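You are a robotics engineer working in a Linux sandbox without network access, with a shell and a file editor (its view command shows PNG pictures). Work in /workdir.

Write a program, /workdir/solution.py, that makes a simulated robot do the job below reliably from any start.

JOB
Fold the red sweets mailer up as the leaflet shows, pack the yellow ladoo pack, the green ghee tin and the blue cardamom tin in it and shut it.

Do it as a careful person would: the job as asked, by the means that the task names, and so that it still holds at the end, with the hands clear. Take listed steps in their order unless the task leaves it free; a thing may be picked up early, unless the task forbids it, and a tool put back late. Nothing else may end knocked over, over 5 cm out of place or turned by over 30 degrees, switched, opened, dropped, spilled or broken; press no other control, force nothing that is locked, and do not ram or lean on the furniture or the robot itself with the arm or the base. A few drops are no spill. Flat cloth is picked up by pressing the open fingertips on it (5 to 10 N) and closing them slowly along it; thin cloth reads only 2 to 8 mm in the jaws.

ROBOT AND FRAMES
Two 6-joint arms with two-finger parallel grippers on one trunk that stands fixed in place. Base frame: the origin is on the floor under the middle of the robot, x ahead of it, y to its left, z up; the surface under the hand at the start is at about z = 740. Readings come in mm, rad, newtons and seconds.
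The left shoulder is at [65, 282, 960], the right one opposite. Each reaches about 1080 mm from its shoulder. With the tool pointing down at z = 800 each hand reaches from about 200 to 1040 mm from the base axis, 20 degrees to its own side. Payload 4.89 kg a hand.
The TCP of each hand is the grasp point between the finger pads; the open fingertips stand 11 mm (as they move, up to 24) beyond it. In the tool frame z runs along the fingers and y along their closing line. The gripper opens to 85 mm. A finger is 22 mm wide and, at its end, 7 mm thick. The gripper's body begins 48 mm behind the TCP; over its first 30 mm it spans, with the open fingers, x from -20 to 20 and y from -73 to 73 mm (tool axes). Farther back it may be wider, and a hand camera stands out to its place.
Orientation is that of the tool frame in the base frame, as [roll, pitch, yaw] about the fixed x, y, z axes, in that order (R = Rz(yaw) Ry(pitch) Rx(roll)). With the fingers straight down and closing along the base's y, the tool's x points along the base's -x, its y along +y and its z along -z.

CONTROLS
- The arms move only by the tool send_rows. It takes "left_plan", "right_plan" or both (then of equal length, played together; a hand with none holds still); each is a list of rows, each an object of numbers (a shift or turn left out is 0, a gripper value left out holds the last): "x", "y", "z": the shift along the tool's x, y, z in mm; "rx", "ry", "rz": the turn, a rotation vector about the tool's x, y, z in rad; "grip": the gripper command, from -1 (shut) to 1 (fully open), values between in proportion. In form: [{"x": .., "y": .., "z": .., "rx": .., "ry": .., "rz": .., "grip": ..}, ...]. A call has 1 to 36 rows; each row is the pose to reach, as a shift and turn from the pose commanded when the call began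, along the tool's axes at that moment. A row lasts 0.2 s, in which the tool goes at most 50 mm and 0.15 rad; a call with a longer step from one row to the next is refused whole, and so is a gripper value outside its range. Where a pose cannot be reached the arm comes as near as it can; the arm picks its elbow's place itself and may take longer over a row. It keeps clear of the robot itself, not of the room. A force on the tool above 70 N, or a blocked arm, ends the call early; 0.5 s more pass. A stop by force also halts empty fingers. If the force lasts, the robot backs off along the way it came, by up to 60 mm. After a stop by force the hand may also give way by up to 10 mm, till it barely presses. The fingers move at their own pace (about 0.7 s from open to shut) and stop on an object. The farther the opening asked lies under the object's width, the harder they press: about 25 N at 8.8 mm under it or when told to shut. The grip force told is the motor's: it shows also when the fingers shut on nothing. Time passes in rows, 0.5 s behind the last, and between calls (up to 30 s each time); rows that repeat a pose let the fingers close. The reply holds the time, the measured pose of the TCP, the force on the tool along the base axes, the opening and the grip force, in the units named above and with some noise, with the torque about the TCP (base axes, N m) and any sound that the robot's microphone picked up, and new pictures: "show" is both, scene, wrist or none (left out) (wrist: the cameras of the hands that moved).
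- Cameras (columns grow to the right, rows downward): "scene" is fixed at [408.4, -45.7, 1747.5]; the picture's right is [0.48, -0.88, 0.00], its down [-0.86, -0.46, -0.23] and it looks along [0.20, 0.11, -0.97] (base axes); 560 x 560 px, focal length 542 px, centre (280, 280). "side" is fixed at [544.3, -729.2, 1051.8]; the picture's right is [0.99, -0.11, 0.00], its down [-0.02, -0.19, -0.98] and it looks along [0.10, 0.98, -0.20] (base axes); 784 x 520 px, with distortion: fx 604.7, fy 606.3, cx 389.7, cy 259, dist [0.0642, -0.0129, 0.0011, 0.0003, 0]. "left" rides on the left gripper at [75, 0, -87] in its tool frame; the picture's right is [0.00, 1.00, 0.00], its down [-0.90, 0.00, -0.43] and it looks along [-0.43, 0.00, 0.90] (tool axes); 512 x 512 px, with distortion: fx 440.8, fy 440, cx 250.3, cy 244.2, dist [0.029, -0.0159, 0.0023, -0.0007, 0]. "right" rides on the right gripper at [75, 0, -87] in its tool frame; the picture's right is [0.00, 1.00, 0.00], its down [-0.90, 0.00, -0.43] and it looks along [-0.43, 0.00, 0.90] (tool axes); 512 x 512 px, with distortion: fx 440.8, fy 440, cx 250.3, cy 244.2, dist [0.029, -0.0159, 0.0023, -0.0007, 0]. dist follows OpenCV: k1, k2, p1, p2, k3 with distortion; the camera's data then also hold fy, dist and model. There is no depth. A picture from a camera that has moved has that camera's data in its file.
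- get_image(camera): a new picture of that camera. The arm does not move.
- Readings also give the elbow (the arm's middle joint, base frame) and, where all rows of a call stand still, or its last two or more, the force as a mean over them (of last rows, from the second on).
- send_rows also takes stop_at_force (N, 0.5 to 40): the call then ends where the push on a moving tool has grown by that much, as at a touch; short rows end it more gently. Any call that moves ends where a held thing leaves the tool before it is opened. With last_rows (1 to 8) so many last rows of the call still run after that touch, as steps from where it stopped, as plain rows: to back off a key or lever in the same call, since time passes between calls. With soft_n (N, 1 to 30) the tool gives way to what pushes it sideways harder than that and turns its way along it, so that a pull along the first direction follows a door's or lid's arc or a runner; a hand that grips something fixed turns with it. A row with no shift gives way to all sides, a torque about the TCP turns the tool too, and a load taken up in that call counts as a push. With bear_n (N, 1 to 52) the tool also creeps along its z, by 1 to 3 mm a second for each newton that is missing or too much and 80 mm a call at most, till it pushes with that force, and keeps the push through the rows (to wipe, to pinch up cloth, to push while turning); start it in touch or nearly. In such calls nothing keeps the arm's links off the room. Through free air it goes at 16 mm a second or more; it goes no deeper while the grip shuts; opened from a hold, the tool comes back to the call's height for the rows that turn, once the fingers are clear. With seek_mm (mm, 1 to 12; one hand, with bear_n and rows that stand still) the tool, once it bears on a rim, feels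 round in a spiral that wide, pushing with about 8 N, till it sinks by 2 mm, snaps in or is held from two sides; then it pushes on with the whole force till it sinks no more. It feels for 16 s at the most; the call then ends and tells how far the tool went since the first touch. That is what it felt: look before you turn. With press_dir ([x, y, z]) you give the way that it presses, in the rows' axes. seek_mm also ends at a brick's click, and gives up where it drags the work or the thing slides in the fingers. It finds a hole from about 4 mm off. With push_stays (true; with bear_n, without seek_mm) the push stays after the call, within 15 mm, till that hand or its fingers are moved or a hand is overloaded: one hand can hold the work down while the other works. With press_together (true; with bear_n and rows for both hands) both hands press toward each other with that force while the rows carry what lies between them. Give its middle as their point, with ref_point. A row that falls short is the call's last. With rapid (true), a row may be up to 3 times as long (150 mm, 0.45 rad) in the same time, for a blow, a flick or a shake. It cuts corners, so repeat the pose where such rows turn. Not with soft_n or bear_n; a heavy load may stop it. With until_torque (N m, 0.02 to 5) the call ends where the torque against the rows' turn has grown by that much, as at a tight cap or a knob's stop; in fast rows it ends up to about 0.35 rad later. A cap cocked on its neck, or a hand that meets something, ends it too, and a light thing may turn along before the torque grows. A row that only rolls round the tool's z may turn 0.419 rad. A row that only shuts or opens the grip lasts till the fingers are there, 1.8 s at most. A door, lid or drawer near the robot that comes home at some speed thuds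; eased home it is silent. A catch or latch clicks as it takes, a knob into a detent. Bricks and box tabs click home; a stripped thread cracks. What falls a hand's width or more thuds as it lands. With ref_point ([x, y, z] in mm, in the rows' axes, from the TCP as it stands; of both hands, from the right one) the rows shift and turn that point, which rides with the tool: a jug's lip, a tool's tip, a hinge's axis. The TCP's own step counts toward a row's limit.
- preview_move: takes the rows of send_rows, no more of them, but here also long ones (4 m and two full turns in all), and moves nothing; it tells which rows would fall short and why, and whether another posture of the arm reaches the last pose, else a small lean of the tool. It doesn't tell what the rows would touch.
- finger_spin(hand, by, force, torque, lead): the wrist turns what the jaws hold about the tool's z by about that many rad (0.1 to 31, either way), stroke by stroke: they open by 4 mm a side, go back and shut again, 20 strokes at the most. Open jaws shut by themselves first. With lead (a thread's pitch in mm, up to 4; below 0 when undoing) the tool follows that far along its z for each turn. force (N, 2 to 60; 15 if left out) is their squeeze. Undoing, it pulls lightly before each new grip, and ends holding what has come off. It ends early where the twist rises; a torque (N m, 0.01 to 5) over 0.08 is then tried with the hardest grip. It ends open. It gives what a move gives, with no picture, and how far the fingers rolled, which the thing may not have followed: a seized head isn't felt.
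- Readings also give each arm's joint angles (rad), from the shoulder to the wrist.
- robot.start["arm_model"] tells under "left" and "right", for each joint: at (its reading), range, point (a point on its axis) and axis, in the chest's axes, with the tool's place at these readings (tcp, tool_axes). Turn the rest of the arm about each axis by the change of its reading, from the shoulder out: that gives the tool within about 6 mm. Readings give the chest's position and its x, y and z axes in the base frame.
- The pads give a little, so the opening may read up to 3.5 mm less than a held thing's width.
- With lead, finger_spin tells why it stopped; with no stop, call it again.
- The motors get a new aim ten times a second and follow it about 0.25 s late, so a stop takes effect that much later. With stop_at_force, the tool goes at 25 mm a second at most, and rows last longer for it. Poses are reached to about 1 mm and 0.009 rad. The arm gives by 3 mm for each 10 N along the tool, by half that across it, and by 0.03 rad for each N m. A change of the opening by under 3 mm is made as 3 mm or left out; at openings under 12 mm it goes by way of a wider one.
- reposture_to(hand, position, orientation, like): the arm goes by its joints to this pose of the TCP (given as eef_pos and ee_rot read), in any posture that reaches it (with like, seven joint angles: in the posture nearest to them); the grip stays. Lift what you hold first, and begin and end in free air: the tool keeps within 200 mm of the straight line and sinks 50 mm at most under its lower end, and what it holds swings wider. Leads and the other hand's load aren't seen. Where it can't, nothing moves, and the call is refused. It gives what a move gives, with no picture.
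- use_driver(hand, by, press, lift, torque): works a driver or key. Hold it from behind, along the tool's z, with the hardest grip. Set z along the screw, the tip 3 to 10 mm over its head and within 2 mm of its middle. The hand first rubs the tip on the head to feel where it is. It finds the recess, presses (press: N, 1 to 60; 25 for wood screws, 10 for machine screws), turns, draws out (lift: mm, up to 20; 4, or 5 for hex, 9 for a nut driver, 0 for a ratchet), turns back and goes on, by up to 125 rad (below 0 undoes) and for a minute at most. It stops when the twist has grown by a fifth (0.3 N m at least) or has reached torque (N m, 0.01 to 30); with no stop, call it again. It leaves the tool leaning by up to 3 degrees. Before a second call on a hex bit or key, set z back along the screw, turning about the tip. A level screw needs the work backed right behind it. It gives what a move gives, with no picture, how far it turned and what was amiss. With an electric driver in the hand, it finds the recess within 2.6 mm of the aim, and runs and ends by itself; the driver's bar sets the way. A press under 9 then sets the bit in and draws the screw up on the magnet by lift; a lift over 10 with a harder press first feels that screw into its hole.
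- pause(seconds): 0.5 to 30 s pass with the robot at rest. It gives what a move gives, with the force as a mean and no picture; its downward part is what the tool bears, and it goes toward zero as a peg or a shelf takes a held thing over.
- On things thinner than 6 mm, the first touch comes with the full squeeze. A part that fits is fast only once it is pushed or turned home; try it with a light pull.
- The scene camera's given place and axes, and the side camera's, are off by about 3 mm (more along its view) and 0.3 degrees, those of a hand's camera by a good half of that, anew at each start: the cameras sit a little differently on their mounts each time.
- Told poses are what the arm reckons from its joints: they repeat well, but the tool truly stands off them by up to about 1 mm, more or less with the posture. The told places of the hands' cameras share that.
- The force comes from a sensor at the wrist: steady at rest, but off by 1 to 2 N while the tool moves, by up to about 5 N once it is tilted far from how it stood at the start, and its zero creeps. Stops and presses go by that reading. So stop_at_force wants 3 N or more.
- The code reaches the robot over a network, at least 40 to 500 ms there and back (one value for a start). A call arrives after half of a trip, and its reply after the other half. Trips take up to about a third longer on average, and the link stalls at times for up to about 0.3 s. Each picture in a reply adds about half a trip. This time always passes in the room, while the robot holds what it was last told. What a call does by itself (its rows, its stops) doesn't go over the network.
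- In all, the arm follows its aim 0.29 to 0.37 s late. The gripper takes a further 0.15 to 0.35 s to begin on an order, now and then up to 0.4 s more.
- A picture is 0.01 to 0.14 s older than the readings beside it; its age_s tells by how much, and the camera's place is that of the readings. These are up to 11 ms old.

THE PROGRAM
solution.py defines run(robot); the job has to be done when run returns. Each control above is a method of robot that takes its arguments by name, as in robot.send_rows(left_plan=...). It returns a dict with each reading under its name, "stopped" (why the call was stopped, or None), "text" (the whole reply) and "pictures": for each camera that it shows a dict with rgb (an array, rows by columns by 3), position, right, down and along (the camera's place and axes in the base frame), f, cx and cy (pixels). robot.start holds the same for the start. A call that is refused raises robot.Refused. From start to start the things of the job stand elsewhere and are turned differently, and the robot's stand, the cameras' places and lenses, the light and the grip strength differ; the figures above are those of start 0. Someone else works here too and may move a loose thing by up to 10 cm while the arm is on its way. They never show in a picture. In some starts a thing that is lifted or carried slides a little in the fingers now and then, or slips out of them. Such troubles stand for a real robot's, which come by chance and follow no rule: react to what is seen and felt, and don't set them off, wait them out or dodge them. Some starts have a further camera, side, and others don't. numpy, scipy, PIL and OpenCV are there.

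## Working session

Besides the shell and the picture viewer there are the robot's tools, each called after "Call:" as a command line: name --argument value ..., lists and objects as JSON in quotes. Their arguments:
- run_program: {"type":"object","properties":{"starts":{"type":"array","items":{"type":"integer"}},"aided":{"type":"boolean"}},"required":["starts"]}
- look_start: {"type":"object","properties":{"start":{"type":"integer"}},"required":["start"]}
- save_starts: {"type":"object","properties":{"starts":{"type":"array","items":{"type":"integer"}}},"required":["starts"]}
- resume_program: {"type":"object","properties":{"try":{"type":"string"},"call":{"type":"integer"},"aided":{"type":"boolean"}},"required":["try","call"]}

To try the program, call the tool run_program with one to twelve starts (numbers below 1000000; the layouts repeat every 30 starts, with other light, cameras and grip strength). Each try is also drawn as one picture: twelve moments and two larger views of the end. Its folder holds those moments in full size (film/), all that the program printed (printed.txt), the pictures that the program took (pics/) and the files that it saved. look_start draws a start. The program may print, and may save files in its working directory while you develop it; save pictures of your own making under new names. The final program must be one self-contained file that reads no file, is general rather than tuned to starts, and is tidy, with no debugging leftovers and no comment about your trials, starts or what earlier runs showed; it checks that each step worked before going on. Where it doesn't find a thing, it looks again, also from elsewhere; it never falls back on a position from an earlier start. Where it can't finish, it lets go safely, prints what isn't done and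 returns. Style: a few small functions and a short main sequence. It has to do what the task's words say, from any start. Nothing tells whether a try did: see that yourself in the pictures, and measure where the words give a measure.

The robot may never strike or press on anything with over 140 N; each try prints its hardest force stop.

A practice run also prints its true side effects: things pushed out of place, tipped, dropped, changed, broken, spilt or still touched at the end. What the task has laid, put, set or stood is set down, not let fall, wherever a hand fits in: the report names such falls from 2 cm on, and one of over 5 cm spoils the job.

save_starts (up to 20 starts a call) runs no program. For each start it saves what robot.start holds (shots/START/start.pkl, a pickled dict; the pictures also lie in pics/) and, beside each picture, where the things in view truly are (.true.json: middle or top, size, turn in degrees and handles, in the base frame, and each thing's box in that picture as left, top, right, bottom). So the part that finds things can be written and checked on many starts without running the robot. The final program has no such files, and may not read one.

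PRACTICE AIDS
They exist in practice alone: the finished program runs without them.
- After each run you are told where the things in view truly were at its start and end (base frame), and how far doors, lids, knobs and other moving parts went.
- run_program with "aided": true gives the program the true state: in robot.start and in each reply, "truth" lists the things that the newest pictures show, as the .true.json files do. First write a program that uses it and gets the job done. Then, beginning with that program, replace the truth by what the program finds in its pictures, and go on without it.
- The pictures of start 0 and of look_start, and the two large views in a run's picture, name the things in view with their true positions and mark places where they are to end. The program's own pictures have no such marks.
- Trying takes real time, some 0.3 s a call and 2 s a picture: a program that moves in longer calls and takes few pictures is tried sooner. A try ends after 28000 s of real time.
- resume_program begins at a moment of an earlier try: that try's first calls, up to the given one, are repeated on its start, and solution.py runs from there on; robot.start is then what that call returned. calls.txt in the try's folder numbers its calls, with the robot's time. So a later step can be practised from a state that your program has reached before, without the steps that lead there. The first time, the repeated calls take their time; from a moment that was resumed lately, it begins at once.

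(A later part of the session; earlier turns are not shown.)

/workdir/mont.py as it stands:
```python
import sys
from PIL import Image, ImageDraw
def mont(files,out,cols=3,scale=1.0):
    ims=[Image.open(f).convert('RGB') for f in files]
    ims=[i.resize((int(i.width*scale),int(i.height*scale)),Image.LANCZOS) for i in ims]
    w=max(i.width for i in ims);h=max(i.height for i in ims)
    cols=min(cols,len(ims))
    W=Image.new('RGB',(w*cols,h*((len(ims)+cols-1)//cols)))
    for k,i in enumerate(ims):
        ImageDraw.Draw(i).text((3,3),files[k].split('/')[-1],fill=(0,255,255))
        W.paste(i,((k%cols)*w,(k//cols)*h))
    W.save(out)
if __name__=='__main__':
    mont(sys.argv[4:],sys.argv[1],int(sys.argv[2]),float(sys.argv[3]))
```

View /workdir/v/a.png

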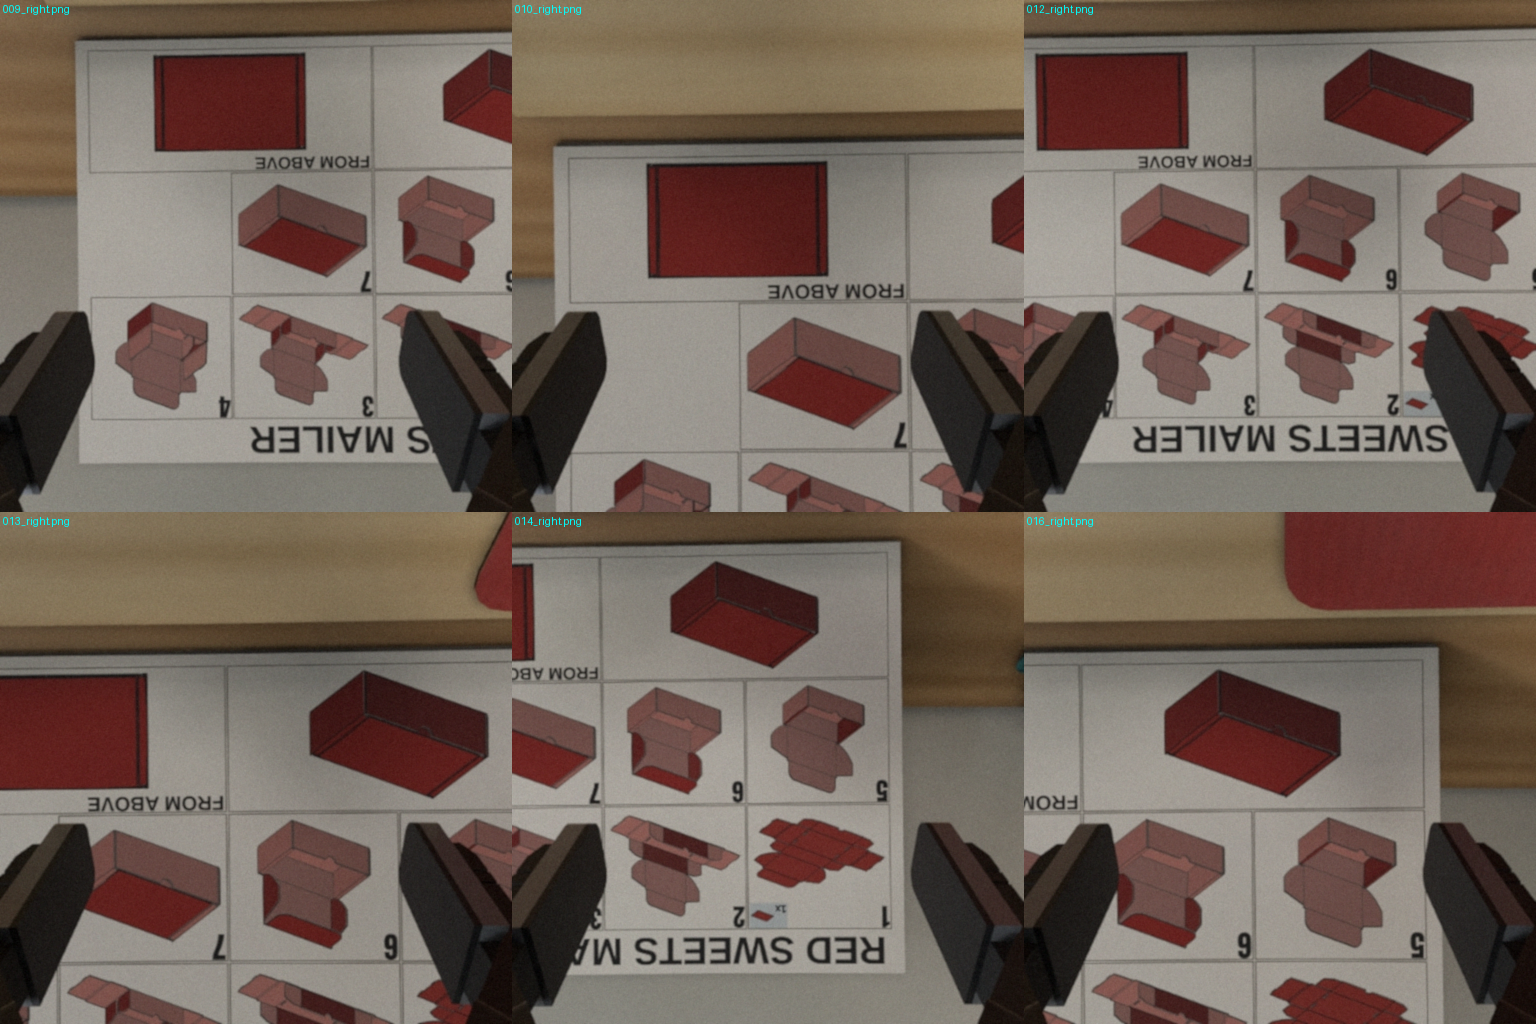

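View /workdir/v/b.png

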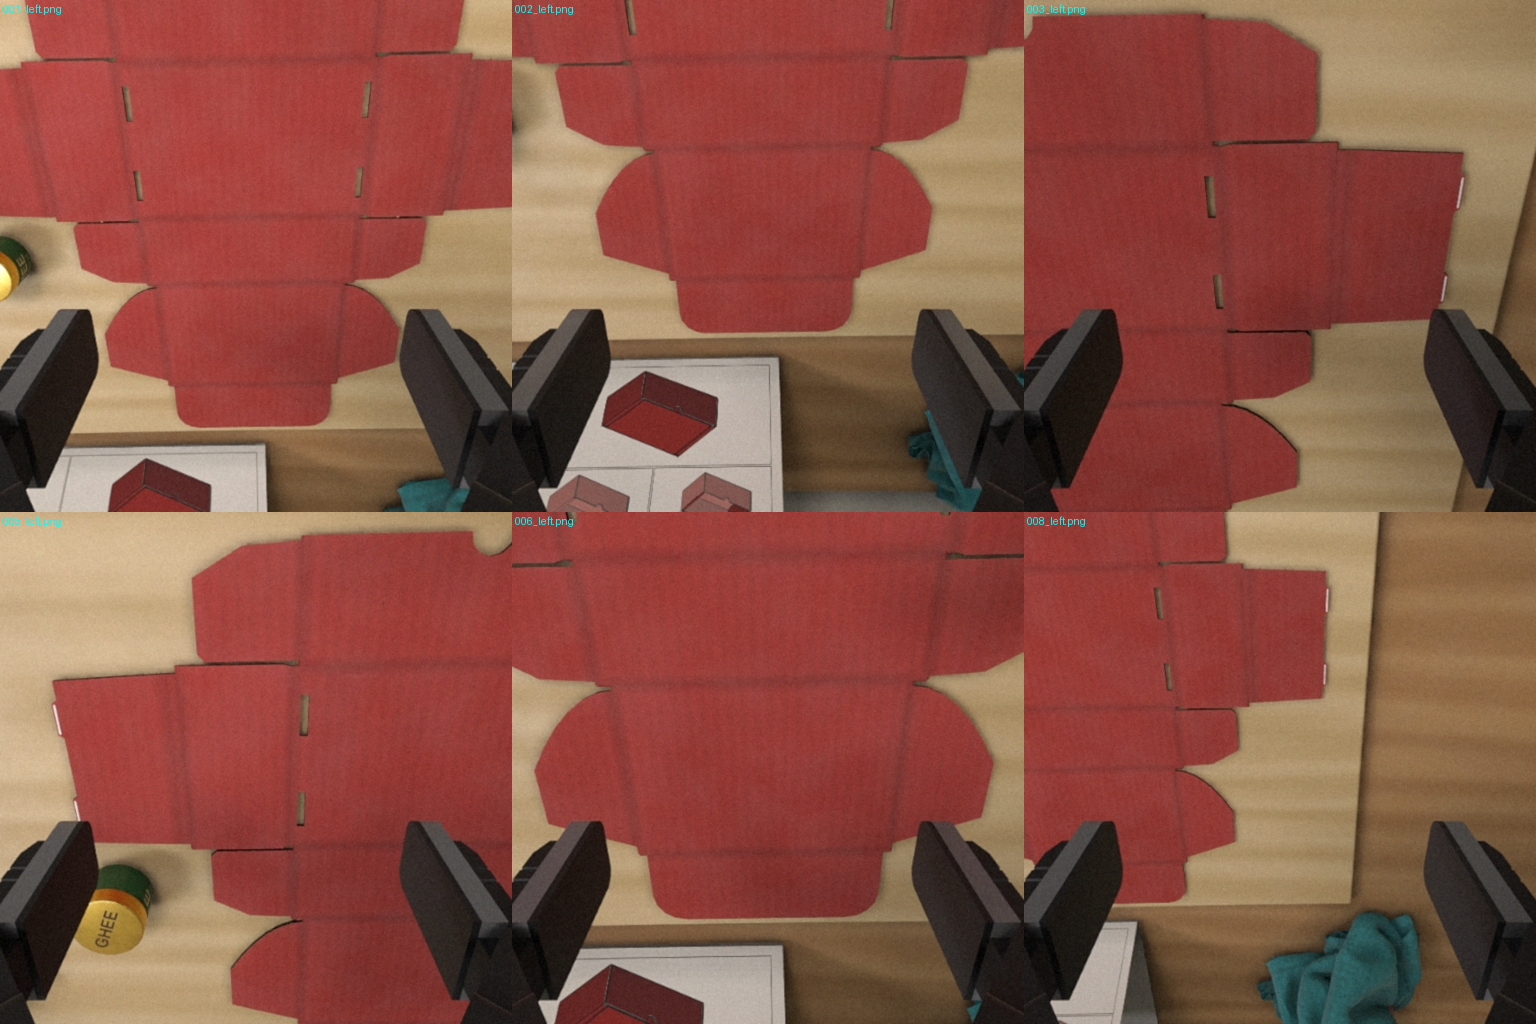

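```bash
cd /workdir && cat > rect.py <<'E'
import json,numpy as np,cv2
from PIL import Image
P='runs/003_start0/pics/'
def crop(f,box,s=3):
    i=Image.open(P+f).crop(box).rotate(180); i=i.resize((480,480),Image.LANCZOS); return Image.eval(i,lambda v:min(255,int(v*1.5)))
c=[crop('014_right.png',(235,285,385,435)),crop('014_right.png',(90,285,240,435)),crop('009_right.png',(228,280,378,430)),crop('009_right.png',(85,280,235,430)),crop('016_right.png',(228,288,402,462)),crop('013_right.png',(228,288,402,462)),crop('010_right.png',(226,288,400,462)),crop('013_right.png',(290,120,510,340))]
W=Image.new('RGB',(480*4,960))
for k,i in enumerate(c): W.paste(i,((k%4)*480,(k//4)*480))
W.save('v/a.png')
def project(cam,X):
    d=X-np.array(cam['position'])
    x=d@np.array(cam['right']);y=d@np.array(cam['down']);z=d@np.array(cam['along'])
    x=x/z;y=y/z
    if 'dist' in cam:
        k1,k2,p1,p2,k3=cam['dist'];r2=x*x+y*y;g=1+k1*r2+k2*r2**2+k3*r2**3
        x,y=x*g+2*p1*x*y+p2*(r2+2*x*x),y*g+p1*(r2+2*y*y)+2*p2*x*y
    return cam['f']*x+cam['cx'],cam.get('fy',cam['f'])*y+cam['cy']
S=3
a=np.radians(1.0)
u,v=np.meshgrid(np.arange(250,-250,-1/S),np.arange(310,-140,-1/S))
X=np.stack([600+v*np.cos(a)-u*np.sin(a),219+v*np.sin(a)+u*np.cos(a),0*u+755],-1)
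out=np.zeros(u.shape+(3,),np.uint8)
for f in ['008_left','001_left','002_left','003_left','005_left','006_left']:
    cam=json.load(open(P+f+'.json'));im=np.array(Image.open(P+f+'.png').convert('RGB'))
    x,y=project(cam,X)
    o=cv2.remap(im,x.astype('f4'),y.astype('f4'),cv2.INTER_CUBIC)
    m=(x>0)&(x<511)&(y>0)&(y<511)&((y<305)|((x>105)&(x<395)))
    if f=='003_left': m&=(u>0)&(v<122)
    if f=='005_left': m&=(u<0)&(v<122)
    if f=='006_left': m&=(v>122)
    out[m]=o[m]
for g in range(-240,250,20):
    x=int((250-g)*S); cv2.line(out,(x,0),(x,12),(0,255,255),1); cv2.putText(out,str(g),(x-12,24),0,0.4,(0,255,255))
for g in range(-140,310,20):
    y=int((310-g)*S); cv2.line(out,(0,y),(12,y),(0,255,255),1); cv2.putText(out,str(g),(14,y+4),0,0.4,(0,255,255))
Image.fromarray(out).save('v/b.png')
r=out.astype(int); m=((r[...,0]>1.7*r[...,1])&(r[...,0]>70)&(r[...,2]>0.7*r[...,1])).astype('u1')
cs,_=cv2.findContours(m,cv2.RETR_LIST,cv2.CHAIN_APPROX_NONE)
for c in sorted(cs,key=cv2.contourArea)[::-1][:6]:
    p=cv2.approxPolyDP(c,2.0,True)[:,0]
    print([(round(310-y/S,1),round(250-x/S,1)) for x,y in p.tolist()])
E
python3 rect.py
```

```text
[(290.0, 61.3), (285.0, 68.7), (277.7, 73.3), (269.7, 75.0), (237.0, 74.7), (235.7, 76.0), (234.7, 80.0), (233.3, 79.3), (229.3, 80.3), (227.7, 82.7), (212.3, 128.0), (209.3, 133.0), (173.7, 133.3), (168.7, 131.0), (146.7, 116.0), (137.3, 107.3), (129.3, 96.7), (125.3, 87.3), (124.7, 82.0), (123.3, 80.7), (122.3, 82.0), (122.3, 86.7), (121.7, 81.3), (119.7, 83.3), (121.0, 86.7), (117.0, 90.3), (115.0, 118.7), (102.7, 141.3), (100.3, 142.7), (64.3, 142.3), (61.0, 138.7), (60.7, 90.3), (58.7, 89.0), (57.7, 93.0), (59.3, 98.3), (59.3, 142.7), (58.3, 146.7), (58.7, 154.0), (55.0, 155.0), (54.0, 158.3), (52.3, 221.3), (42.3, 223.0), (41.7,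 221.3), (40.3, 223.0), (38.0, 222.0), (22.0, 222.0), (20.3, 223.7), (17.7, 221.3), (-19.0, 221.3), (-21.7, 223.3), (-23.0, 222.3), (-35.3, 222.0), (-40.0, 222.3), (-41.0, 224.0), (-43.3, 221.7), (-53.3, 221.3), (-57.0, 156.3), (-61.0, 154.7), (-61.3, 97.7), (-60.0, 93.7), (-61.0, 90.3), (-62.7, 90.3), (-63.3, 93.7), (-62.3, 101.7), (-63.0, 139.3), (-67.0, 143.0), (-103.7, 143.0), (-117.7, 118.7), (-119.7, 91.0), (-121.7, 89.3), (-122.0, 83.3), (-121.7, 11.0), (-116.0, 9.0), (-112.3, 4.3), (-97.7, 0.3), (-111.3, 0.0), (-110.7, -3.0), (-112.0, -7.7), (-116.3, -12.0), (-121.3, -13.7), (-121.7, -92.0), (-119.3, -94.0), (-117.7, -120.7), (-104.0, -145.7), (-67.0, -146.0), (-62.0, -140.3), (-61.3, -140.7), (-61.0, -158.0), (-57.0, -159.7), (-54.0, -224.0), (-43.7, -224.7), (-41.7, -226.7), (-40.3, -225.7), (-23.3, -225.7), (-22.0, -226.7), (-19.7, -224.7), (17.0, -224.7), (20.3, -227.0), (21.7, -225.7), (33.0, -225.7), (33.7, -210.3), (52.0, -213.3), (54.3, -159.7), (59.0, -157.3), (59.0, -143.7), (60.0, -143.0), (65.3, -146.3), (102.0, -146.0), (116.0, -121.7), (117.7, -94.0), (121.3, -91.3), (121.7, -89.3), (120.3, -88.7), (121.0, -86.3), (122.0, -88.7), (122.7, -83.3), (124.3, -84.0), (125.3, -91.0), (129.0, -99.3), (136.3, -109.3), (145.7, -118.3), (160.7, -129.3), (172.0, -136.0), (209.7, -136.0), (224.0, -97.3), (225.7, -90.0), (229.0, -83.7), (234.0, -83.3), (235.3, -82.0), (235.3, -78.7), (236.3, -78.0), (270.3, -78.3), (276.7, -77.0), (284.7, -72.3), (289.3, -65.7), (291.3, -57.0), (291.7, -23.3), (291.3, 53.7)]
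[(42.3, -87.3), (42.3, -90.3), (38.3, -91.7), (19.7, -91.3), (17.7, -90.0), (17.7, -87.3), (19.3, -86.3), (40.0, -86.3)]
[(-19.3, -88.0), (-19.7, -90.3), (-21.3, -91.0), (-41.3, -91.3), (-44.0, -89.7), (-44.0, -87.3), (-41.3, -86.0), (-25.7, -86.0), (-20.7, -86.7)]
[(42.0, 84.0), (39.3, 83.0), (30.7, 83.7), (29.7, 82.7), (19.0, 83.3), (17.3, 84.7), (17.0, 87.3), (22.3, 88.3), (40.0, 88.0), (42.0, 86.7)]
[(-19.7, 83.7), (-43.3, 83.3), (-44.3, 87.3), (-43.0, 88.3), (-21.7, 88.0), (-19.7, 87.0)]
[(59.7, -93.3), (61.0, -93.7), (60.7, -143.0), (59.7, -142.0), (60.0, -100.0), (58.0, -96.7), (58.0, -94.3)]
```

View /workdir/v/a.png

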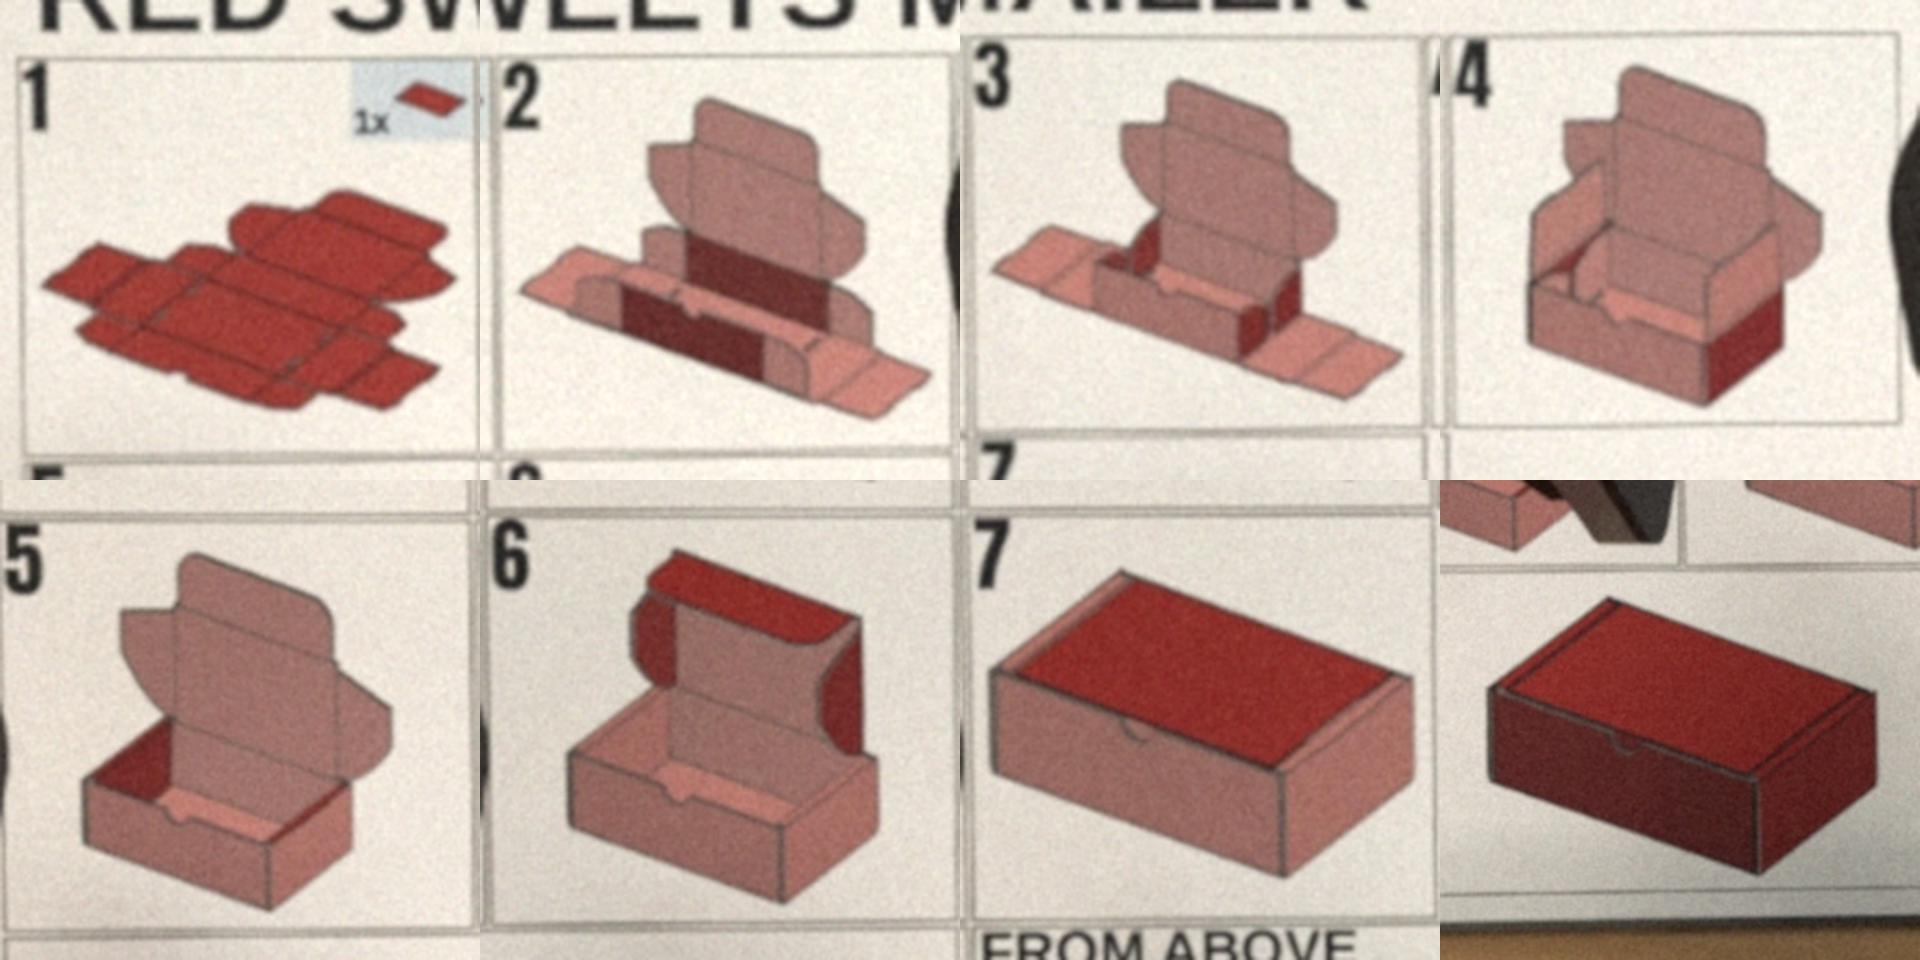

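View /workdir/v/b.png

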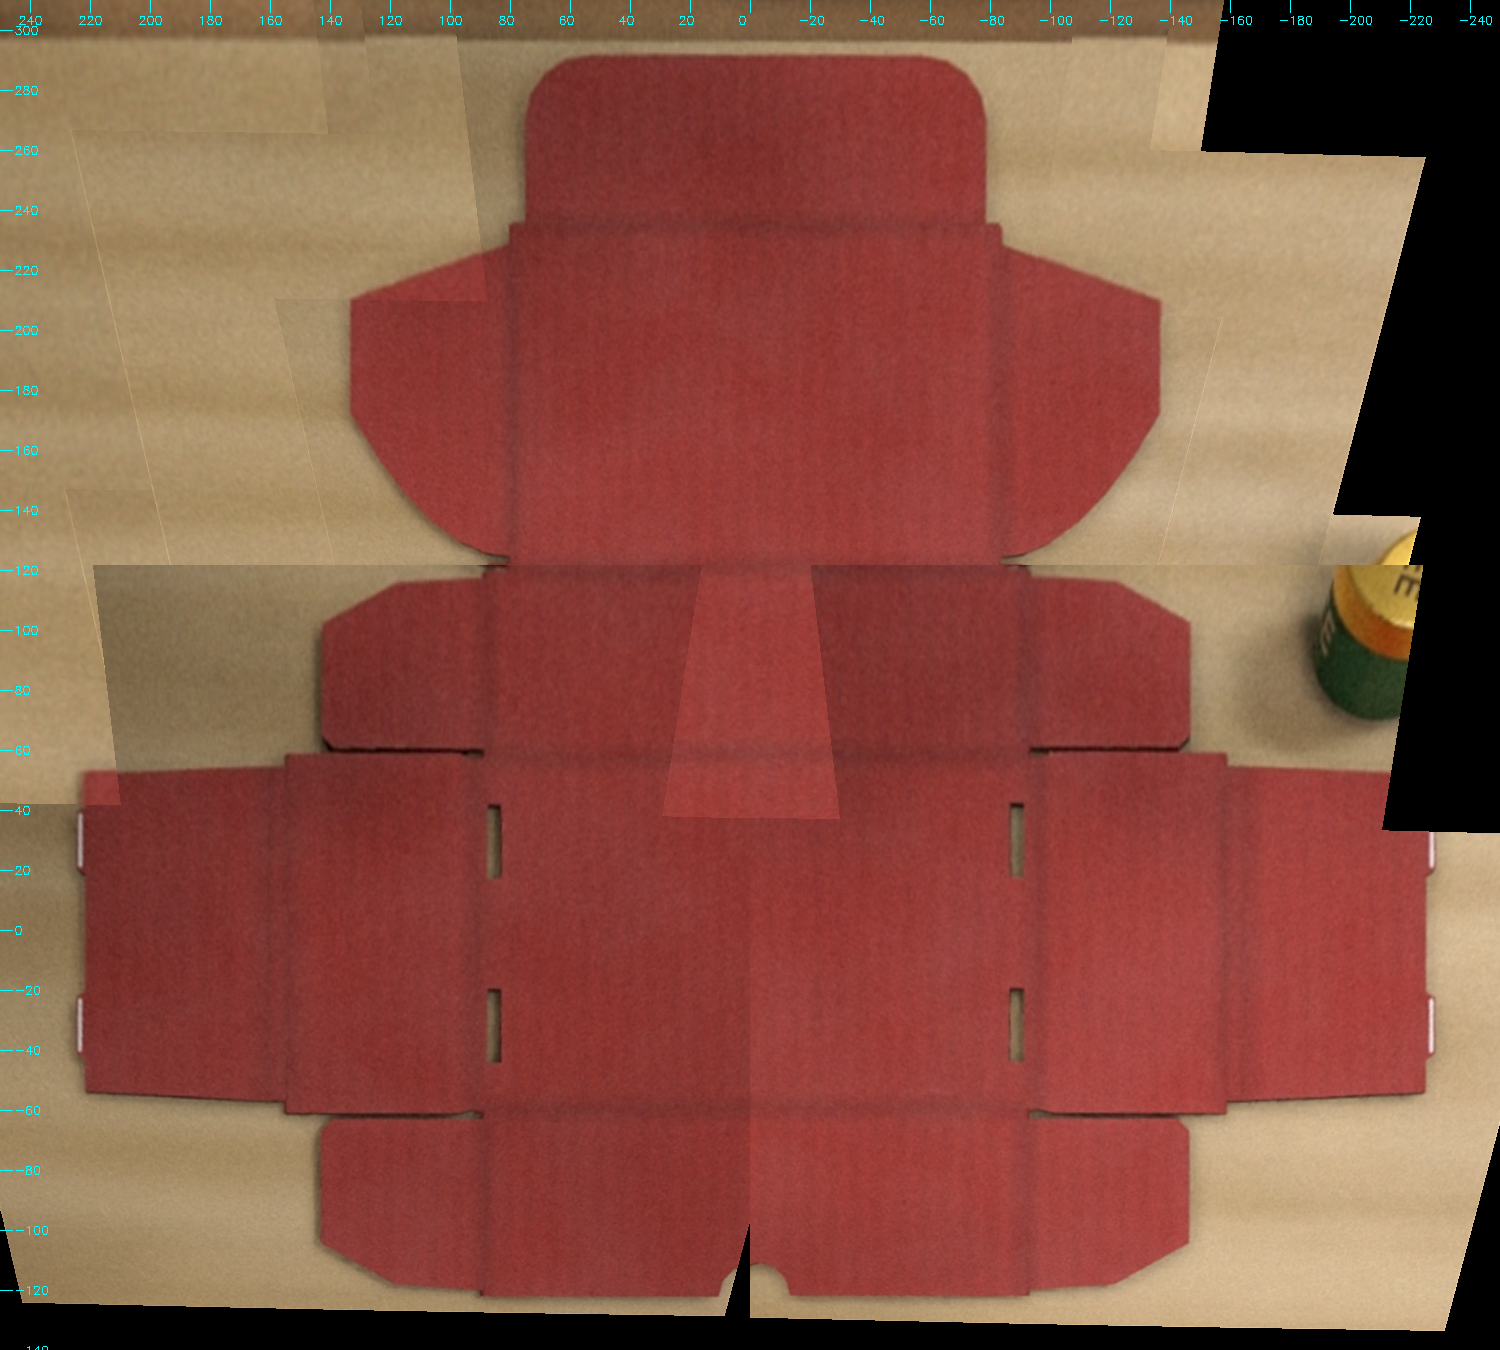

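```bash
cd /workdir && mkdir -p dev
cat > dev/lib.py <<'E'
import numpy as np
from scipy.spatial.transform import Rotation as Rot

def rot(axis, deg):
    return Rot.from_euler(axis, deg, degrees=True).as_matrix()
DOWN = np.diag([-1., 1, -1])

class Rig:
    def __init__(s, robot):
        s.robot = robot; s.last = robot.start
        s.cmd = {h: s.measured(h) for h in ('left', 'right')}
        s.n = 0
    def measured(s, h):
        return np.array(s.last[h + '_eef_pos'], float), Rot.from_euler('xyz', s.last[h + '_ee_rot']).as_matrix()
    def force(s, h):
        return np.array(s.last.get(h + '_mean force', s.last[h + '_contact_force']))
    def rows(s, h, poses):
        p0, R0 = s.cmd[h]; out = []
        for p, R, g in poses:
            d = R0.T @ (p - p0); w = Rot.from_matrix(R0.T @ R).as_rotvec()
            r = dict(zip(('x', 'y', 'z', 'rx', 'ry', 'rz'), map(float, [*d, *w])))
            if g is not None: r['grip'] = float(g)
            out.append(r)
        return out
    def play(s, paths, step=40, turn=0.12, hold=0, **kw):
        """paths: hand -> list of (p,R[,gap]) of equal length"""
        hs = list(paths); prev = {h: s.cmd[h] for h in hs}; dense = {h: [] for h in hs}
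        for k in range(len(paths[hs[0]])):
            n = 1
            for h in hs:
                w = paths[h][k]
                n = max(n, int(np.ceil(np.linalg.norm(w[0] - prev[h][0]) / step)), int(np.ceil(Rot.from_matrix(prev[h][1].T @ w[1]).magnitude() / turn)))
            for h in hs:
                w = paths[h][k]; p0, R0 = prev[h]; rv = Rot.from_matrix(R0.T @ w[1]).as_rotvec()
                g = None if len(w) < 3 or w[2] is None else w[2] / 42.5 - 1
                for i in range(1, n + 1):
                    dense[h].append((p0 + (np.array(w[0]) - p0) * i / n, R0 @ Rot.from_rotvec(rv * i / n).as_matrix(), g))
                prev[h] = (np.array(w[0], float), w[1])
        for h in hs: dense[h] += [dense[h][-1]] * hold
        N = len(dense[hs[0]]); show = kw.pop('show', None); C = 16 if any(Rot.from_matrix(s.cmd[h][1].T @ d[1]).magnitude() > 2.8 for h in hs for d in dense[h]) else 36
        for i in range(0, N, C):
            a = {h + '_plan': s.rows(h, dense[h][i:i + C]) for h in hs}
            if show and i + C >= N: a['show'] = show
            s.last = s.robot.send_rows(**a, **kw); s.n += 1
            if s.last['stopped'] or 'bear_n' in kw:
                for h in hs: s.cmd[h] = s.measured(h)
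                if s.last['stopped']: print('  stop:', s.last['stopped'][:150]); break
            else:
                for h in hs: s.cmd[h] = dense[h][min(i + C, N) - 1][:2]
        extra = [l for l in s.last['text'].split('\n') if not l.startswith(('t:', 'left_', 'right_', 'chest', 'left joints', 'right joints', 'truth'))]
        if extra: print('  msg:', ' | '.join(extra)[:300])
        return s.last
    def go(s, h, p, R=None, gap=None, **kw):
        return s.play({h: [(np.array(p, float), s.cmd[h][1] if R is None else R, gap)]}, **kw)
    def look(s, cam='scene'):
        r = s.robot.get_image(camera=cam); s.n += 1
        s.T = {t['name'].replace('red sweets mailer', 'M').strip(): t for t in things(r)}
        return r
    def tell(s, label, cams=('scene',), hands=('left', 'right'), only=None):
        T = {}
        for c in cams:
            s.look(c); T.update(s.T)
        s.T = T
        ang = ' '.join(f"{''.join(w[0] for w in n.split()[1:]) if n != 'M lid' else 'lid'}={t['now']:.0f}" for n, t in sorted(T.items()) if 'now' in t and abs(t['now']) > 0.9)
        m = T.get('M', {})
        hs = ' '.join(f"{h[0].upper()}{np.round(s.measured(h)[0], 1).tolist()} F{np.round(s.force(h), 1).tolist()} g{s.last[h + '_finger_gap']:.0f}" for h in hands)
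        print(f"[{s.n}] {label}: M{[int(v) for v in m.get('centre', [])]} y{m.get('yaw')} t{m.get('tilt')} {ang} | {hs}")

def things(r):
    t = r.get('truth', [])
    if isinstance(t, dict): t = t.get('things', sum((v if isinstance(v, list) else v.get('things', []) for v in t.values() if isinstance(v, (list, dict))), []))
    return t
E
cat > mk.sh <<'E'
#!/bin/bash
cat dev/lib.py "$@" > solution.py; python3 -m py_compile solution.py; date
E
chmod +x mk.sh
cat > dev/e1.py <<'E'

def run(robot):
    g=Rig(robot)
    print(str(robot.start.get('truth'))[:300])
    g.go('right',[570,-430,960],DOWN,85,hold=2); g.look('side')
    g.go('right',[570,-430,960],rot('z',90)@DOWN,85,hold=2); g.look('side')
    g.go('right',[570,-430,960],None,0,hold=4); g.look('side')
    g.go('right',[570,-430,960],DOWN,0,hold=2); g.look('side')
    g.go('right',[550,-200,1000])
    # touch board
    g.go('right',[520,-60,800],DOWN,0,hold=2)
    g.go('right',[520,-60,760],step=2,stop_at_force=4); print(g.last['text']); g.tell('touch board')
    g.go('right',[520,-60,790],DOWN,85,hold=4)
    g.go('right',[520,-60,750],step=2,stop_at_force=4); g.tell('touch board open')
    g.go('right',[520,-60,800],DOWN,40,hold=4)
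    g.go('right',[520,-60,750],step=2,stop_at_force=4); g.tell('touch board 40')
    g.go('right',[520,-60,850],DOWN,0,hold=4)
    g.go('left',[600,219,800],DOWN,0,hold=4)
    g.go('left',[600,219,760],step=2,stop_at_force=4); g.tell('touch card')
    g.play({'left':[g.cmd['left']]},hold=6,bear_n=8); g.tell('bear')
    p=g.cmd['left'][0]
    g.go('left',p+[-40,0,0],step=5,bear_n=8); g.tell('drag')
E
./mk.sh dev/e1.py
```

```text
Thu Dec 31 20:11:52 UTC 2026
```

Call:
run_program --starts '[0]' --aided true

```text
start 0: the program ran to its end; ended at 47 s after 26 calls; force stops 0; side effects: mailer is still touched; picture: runs/004_start0/film.png
truly, at the start (base frame, mm): red sweets mailer middle [600.0, 219.0, 753.0], turned -89.0 degrees; yellow ladoo pack middle [768.0, -110.0, 770.0], turned 34.0 degrees; red sweets mailer inside top [604.0, 219.0, 755.0], turned -89.0 degrees; green ghee tin middle [697.0, 12.0, 770.0], turned 160.0 degrees; blue cardamom tin middle [580.0, -134.0, 767.0], turned -45.0 degrees; red sweets mailer left front ear middle [508.0, 333.0, 753.0], turned to -0.0 degrees (shut 90.0, open 0.0); red sweets mailer front wall middle [509.0, 217.0, 753.0], turned to 0.0 degrees (shut 90.0, open 0.0); red sweets mailer left outer wall middle [597.0, 344.0, 753.0], turned to 0.0 degrees (shut 90.0, open 0.0); red sweets mailer left wall top middle [597.0, 378.0, 753.0], turned to -0.0 degrees (shut 90.0, open 0.0); red sweets mailer left inner wall middle [596.0, 413.0, 753.0], turned to -0.0 degrees (shut 90.0, open 0.0); red sweets mailer left back ear middle [687.0, 336.0, 753.0], turned to 0.0 degrees (shut 90.0, open 0.0); red sweets mailer back wall middle [690.0, 220.0, 753.0], turned to -0.0 degrees (shut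 90.0, open 0.0); red sweets mailer right front ear middle [512.0, 101.0, 753.0], turned to -0.0 degrees (shut 90.0, open 0.0); red sweets mailer right outer wall middle [602.0, 94.0, 753.0], turned to 0.0 degrees (shut 90.0, open 0.0); pale packing board middle [684.0, 145.0, 746.0], turned -89.0 degrees; red sweets mailer right inner wall middle [603.0, 24.0, 753.0], turned to -0.0 degrees (shut 90.0, open 0.0)
truly, at the end (base frame, mm): red sweets mailer middle [572.0, 218.0, 753.0], turned -89.0 degrees; yellow ladoo pack middle [768.0, -110.0, 770.0], turned 34.0 degrees; red sweets mailer inside top [576.0, 218.0, 755.0], turned -89.0 degrees; green ghee tin middle [697.0, 12.0, 770.0], turned 160.0 degrees; blue cardamom tin middle [580.0, -134.0, 767.0], turned -45.0 degrees; red sweets mailer front wall middle [482.0, 217.0, 754.0], turned to 0.0 degrees (shut 90.0, open 0.0); red sweets mailer back wall middle [663.0, 220.0, 753.0], turned to 0.0 degrees (shut 90.0, open 0.0); red sweets mailer left outer wall middle [570.0, 343.0, 753.0], turned to 0.0 degrees (shut 90.0, open 0.0); red sweets mailer right outer wall middle [575.0, 93.0, 753.0], turned to 0.0 degrees (shut 90.0, open 0.0); red sweets mailer right inner wall middle [576.0, 24.0, 754.0], turned to -0.0 degrees (shut 90.0, open 0.0); red sweets mailer left front ear middle [481.0, 333.0, 754.0], turned to 0.0 degrees (shut 90.0, open 0.0); red sweets mailer right front ear middle [485.0, 100.0, 754.0], turned to 0.0 degrees (shut 90.0, open 0.0); pale packing board middle [684.0, 145.0, 746.0], turned -89.0 degrees; red sweets mailer left back ear middle [659.0, 336.0, 754.0], turned to 0.0 degrees (shut 90.0, open 0.0); red sweets mailer right back ear middle [664.0, 104.0, 754.0], turned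 to 0.0 degrees (shut 90.0, open 0.0); red sweets mailer left wall top middle [569.0, 378.0, 754.0], turned to 0.0 degrees (shut 90.0, open 0.0)
truly, parts that move: red sweets mailer left front ear turns from 90 (shut) to 0 (open) degrees: -0 at the start, -0 to -0 on the way, 0 at the end; red sweets mailer front wall turns from 90 (shut) to 0 (open) degrees: 0 at the start, 0 to 0 on the way, 0 at the end; red sweets mailer left outer wall turns from 90 (shut) to 0 (open) degrees: 0 at the start, 0 to 0 on the way, 0 at the end; red sweets mailer left wall top turns from 90 (shut) to 0 (open) degrees: -0 at the start, -0 to -0 on the way, 0 at the end; red sweets mailer left inner wall turns from 90 (shut) to 0 (open) degrees: -0 at the start, -0 to -0 on the way, -0 at the end; red sweets mailer left back ear turns from 90 (shut) to 0 (open) degrees: 0 at the start, 0 to 0 on the way, 0 at the end; red sweets mailer back wall turns from 90 (shut) to 0 (open) degrees: -0 at the start, -0 to -0 on the way, 0 at the end; red sweets mailer right front ear turns from 90 (shut) to 0 (open) degrees: -0 at the start, -0 to -0 on the way, 0 at the end
0.0, 1.855, 1.784, 1.571, -0.033]
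left_elbow: [29.1, 411.9, 1384.0]
right_eef_pos: [520.2, -59.8, 776.5]
right_ee_rot: [3.14, 0.002, 3.142]
right_contact_force: [-0.9, 0.8, 0.4]
right_torque: [-0.11, -0.13, 0.02]
right_finger_gap: 0.0
right_grasp_force: 18.0
right_joint angles: [0.433, 0.548, 0.0, 1.913, 2.463, 1.571, 0.431]
right_elbow: [258.0, -321.0, 1322.9]
right joints allow a turn about the tool's z of: [2.618, -3.491]
chest position: [0.0, -0.0, 960.1]
chest axes: [[1.0, 0.0, 0.0], [0.0, 1.0, 0.0], [0.0, 0.0, 1.0]]
stopped in row 15 (right hand): the force on the tool changed by as much as was asked; the commanded pose now lies on the row's line, as far along as the tool got
[12] touch board: M[600, 219, 753] y-89.0 t0  | L[516.4, 300.6, 1059.4] F[0.2, -0.1, 0.2] g85 R[520.2, -59.8, 776.5] F[-0.9, 0.8, 0.4] g0
  stop: stopped in row 16 (right hand): the force on the tool changed by as much as was asked; the commanded pose now lies on the row's line, as far along as 
  msg: stopped in row 16 (right hand): the force on the tool changed by as much as was asked; the commanded pose now lies on the row's line, as far along as the tool got
[15] touch board open: M[600, 219, 753] y-89.0 t0  | L[516.4, 300.6, 1059.4] F[0.0, -0.6, 0.1] g85 R[519.7, -60.1, 763.3] F[-0.4, 0.0, -0.2] g85
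  stop: stopped in row 15 (right hand): the force on the tool changed by as much as was asked; the commanded pose now lies on the row's line, as far along as 
  msg: stopped in row 15 (right hand): the force on the tool changed by as much as was asked; the commanded pose now lies on the row's line, as far along as the tool got
[18] touch board 40: M[600, 219, 753] y-89.0 t0  | L[516.4, 300.6, 1059.4] F[-0.9, -0.3, 0.7] g85 R[519.8, -60.1, 774.9] F[-0.8, -0.2, 0.0] g40
  stop: stopped in row 13 (left hand): the force on the tool changed by as much as was asked; the commanded pose now lies on the row's line, as far along as t
  msg: stopped in row 13 (left hand): the force on the tool changed by as much as was asked; the commanded pose now lies on the row's line, as far along as the tool got
[22] touch card: M[600, 219, 753] y-89.0 t0  | L[600.5, 219.2, 778.7] F[0.4, -1.2, 2.0] g0 R[519.6, -59.9, 850.1] F[-0.5, 0.1, -1.5] g0
[24] bear: M[600, 219, 753] y-89.0 t0  | L[600.5, 219.2, 778.5] F[-1.1, -0.5, 7.2] g0 R[519.5, -59.9, 850.2] F[-0.6, 0.1, -1.6] g0
[26] drag: M[572, 218, 753] y-89.0 t0  | L[561.9, 219.0, 778.5] F[3.5, 0.1, 7.0] g0 R[519.5, -59.9, 850.1] F[-0.5, 0.3, -1.6] g0
```

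```bash
cd /workdir; ls runs; ls runs/*/pics | tail -30 | grep side.png
```

```text
003_start0
004_start0
000_side.png
002_side.png
005_side.png
007_side.png
010_side.png
```

```bash
cd /workdir; cat > grip_view.py <<'E'
import json,numpy as np,cv2
from PIL import Image
from dev.cam import project
P='runs/004_start0/pics/'
S=3;outs=[]
for f in ['002','005','007','010']:
    cam=json.load(open(P+f+'_side.json'));im=np.array(Image.open(P+f+'_side.png').convert('RGB'))
    u,v=np.meshgrid(np.arange(-110,90,1/S),np.arange(230,-40,-1/S))
    X=np.stack([570+u,-430+0*u,960+v],-1)
    x,y=project(cam,X);o=cv2.remap(im,x.astype('f4'),y.astype('f4'),cv2.INTER_CUBIC)
    o=(255*(o/255.)**0.6).astype('u1')
    for g in range(-100,90,20):
        x=int((g+110)*S); cv2.line(o,(x,o.shape[0]),(x,o.shape[0]-12),(0,255,255),1); cv2.putText(o,str(g),(x-12,o.shape[0]-14),0,0.4,(0,0,255))
    for g in range(-20,230,20):
        y=int((230-g)*S); cv2.line(o,(0,y),(12,y),(0,255,255),1); cv2.putText(o,str(g),(14,y+4),0,0.4,(0,0,255))
    outs.append(o)
Image.fromarray(np.hstack(outs)).resize((2000,675)).save('v/a.png')
E
cat > dev/cam.py <<'E'
import numpy as np
def project(cam,X):
    d=X-np.array(cam['position'])
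    x=d@np.array(cam['right']);y=d@np.array(cam['down']);z=d@np.array(cam['along'])
    x=x/z;y=y/z
    if 'dist' in cam:
        k1,k2,p1,p2,k3=cam['dist'];r2=x*x+y*y;g=1+k1*r2+k2*r2**2+k3*r2**3
        x,y=x*g+2*p1*x*y+p2*(r2+2*x*x),y*g+p1*(r2+2*y*y)+2*p2*x*y
    return cam['f']*x+cam['cx'],cam.get('fy',cam['f'])*y+cam['cy']
E
python3 grip_view.py; head -c 400 runs/004_start0/printed.txt
```

```text
[{'name': 'red sweets mailer', 'centre': [600.0, 219.0, 753.0], 'size': [186.0, 118.0, 3.0], 'yaw': -89.0, 'tilt': 0, 'foot_top_z': [752.0, 755.0]}, {'name': 'yellow ladoo pack', 'centre': [768.0, -110.0, 770.0], 'size': [88.0, 46.0, 36.0], 'yaw': 34.0, 'tilt': 0, 'foot_top_z': [752.0, 788.0]}, {'na
  stop: stopped in row 15 (right hand): the force on the tool changed by as much as was asked; the 
```

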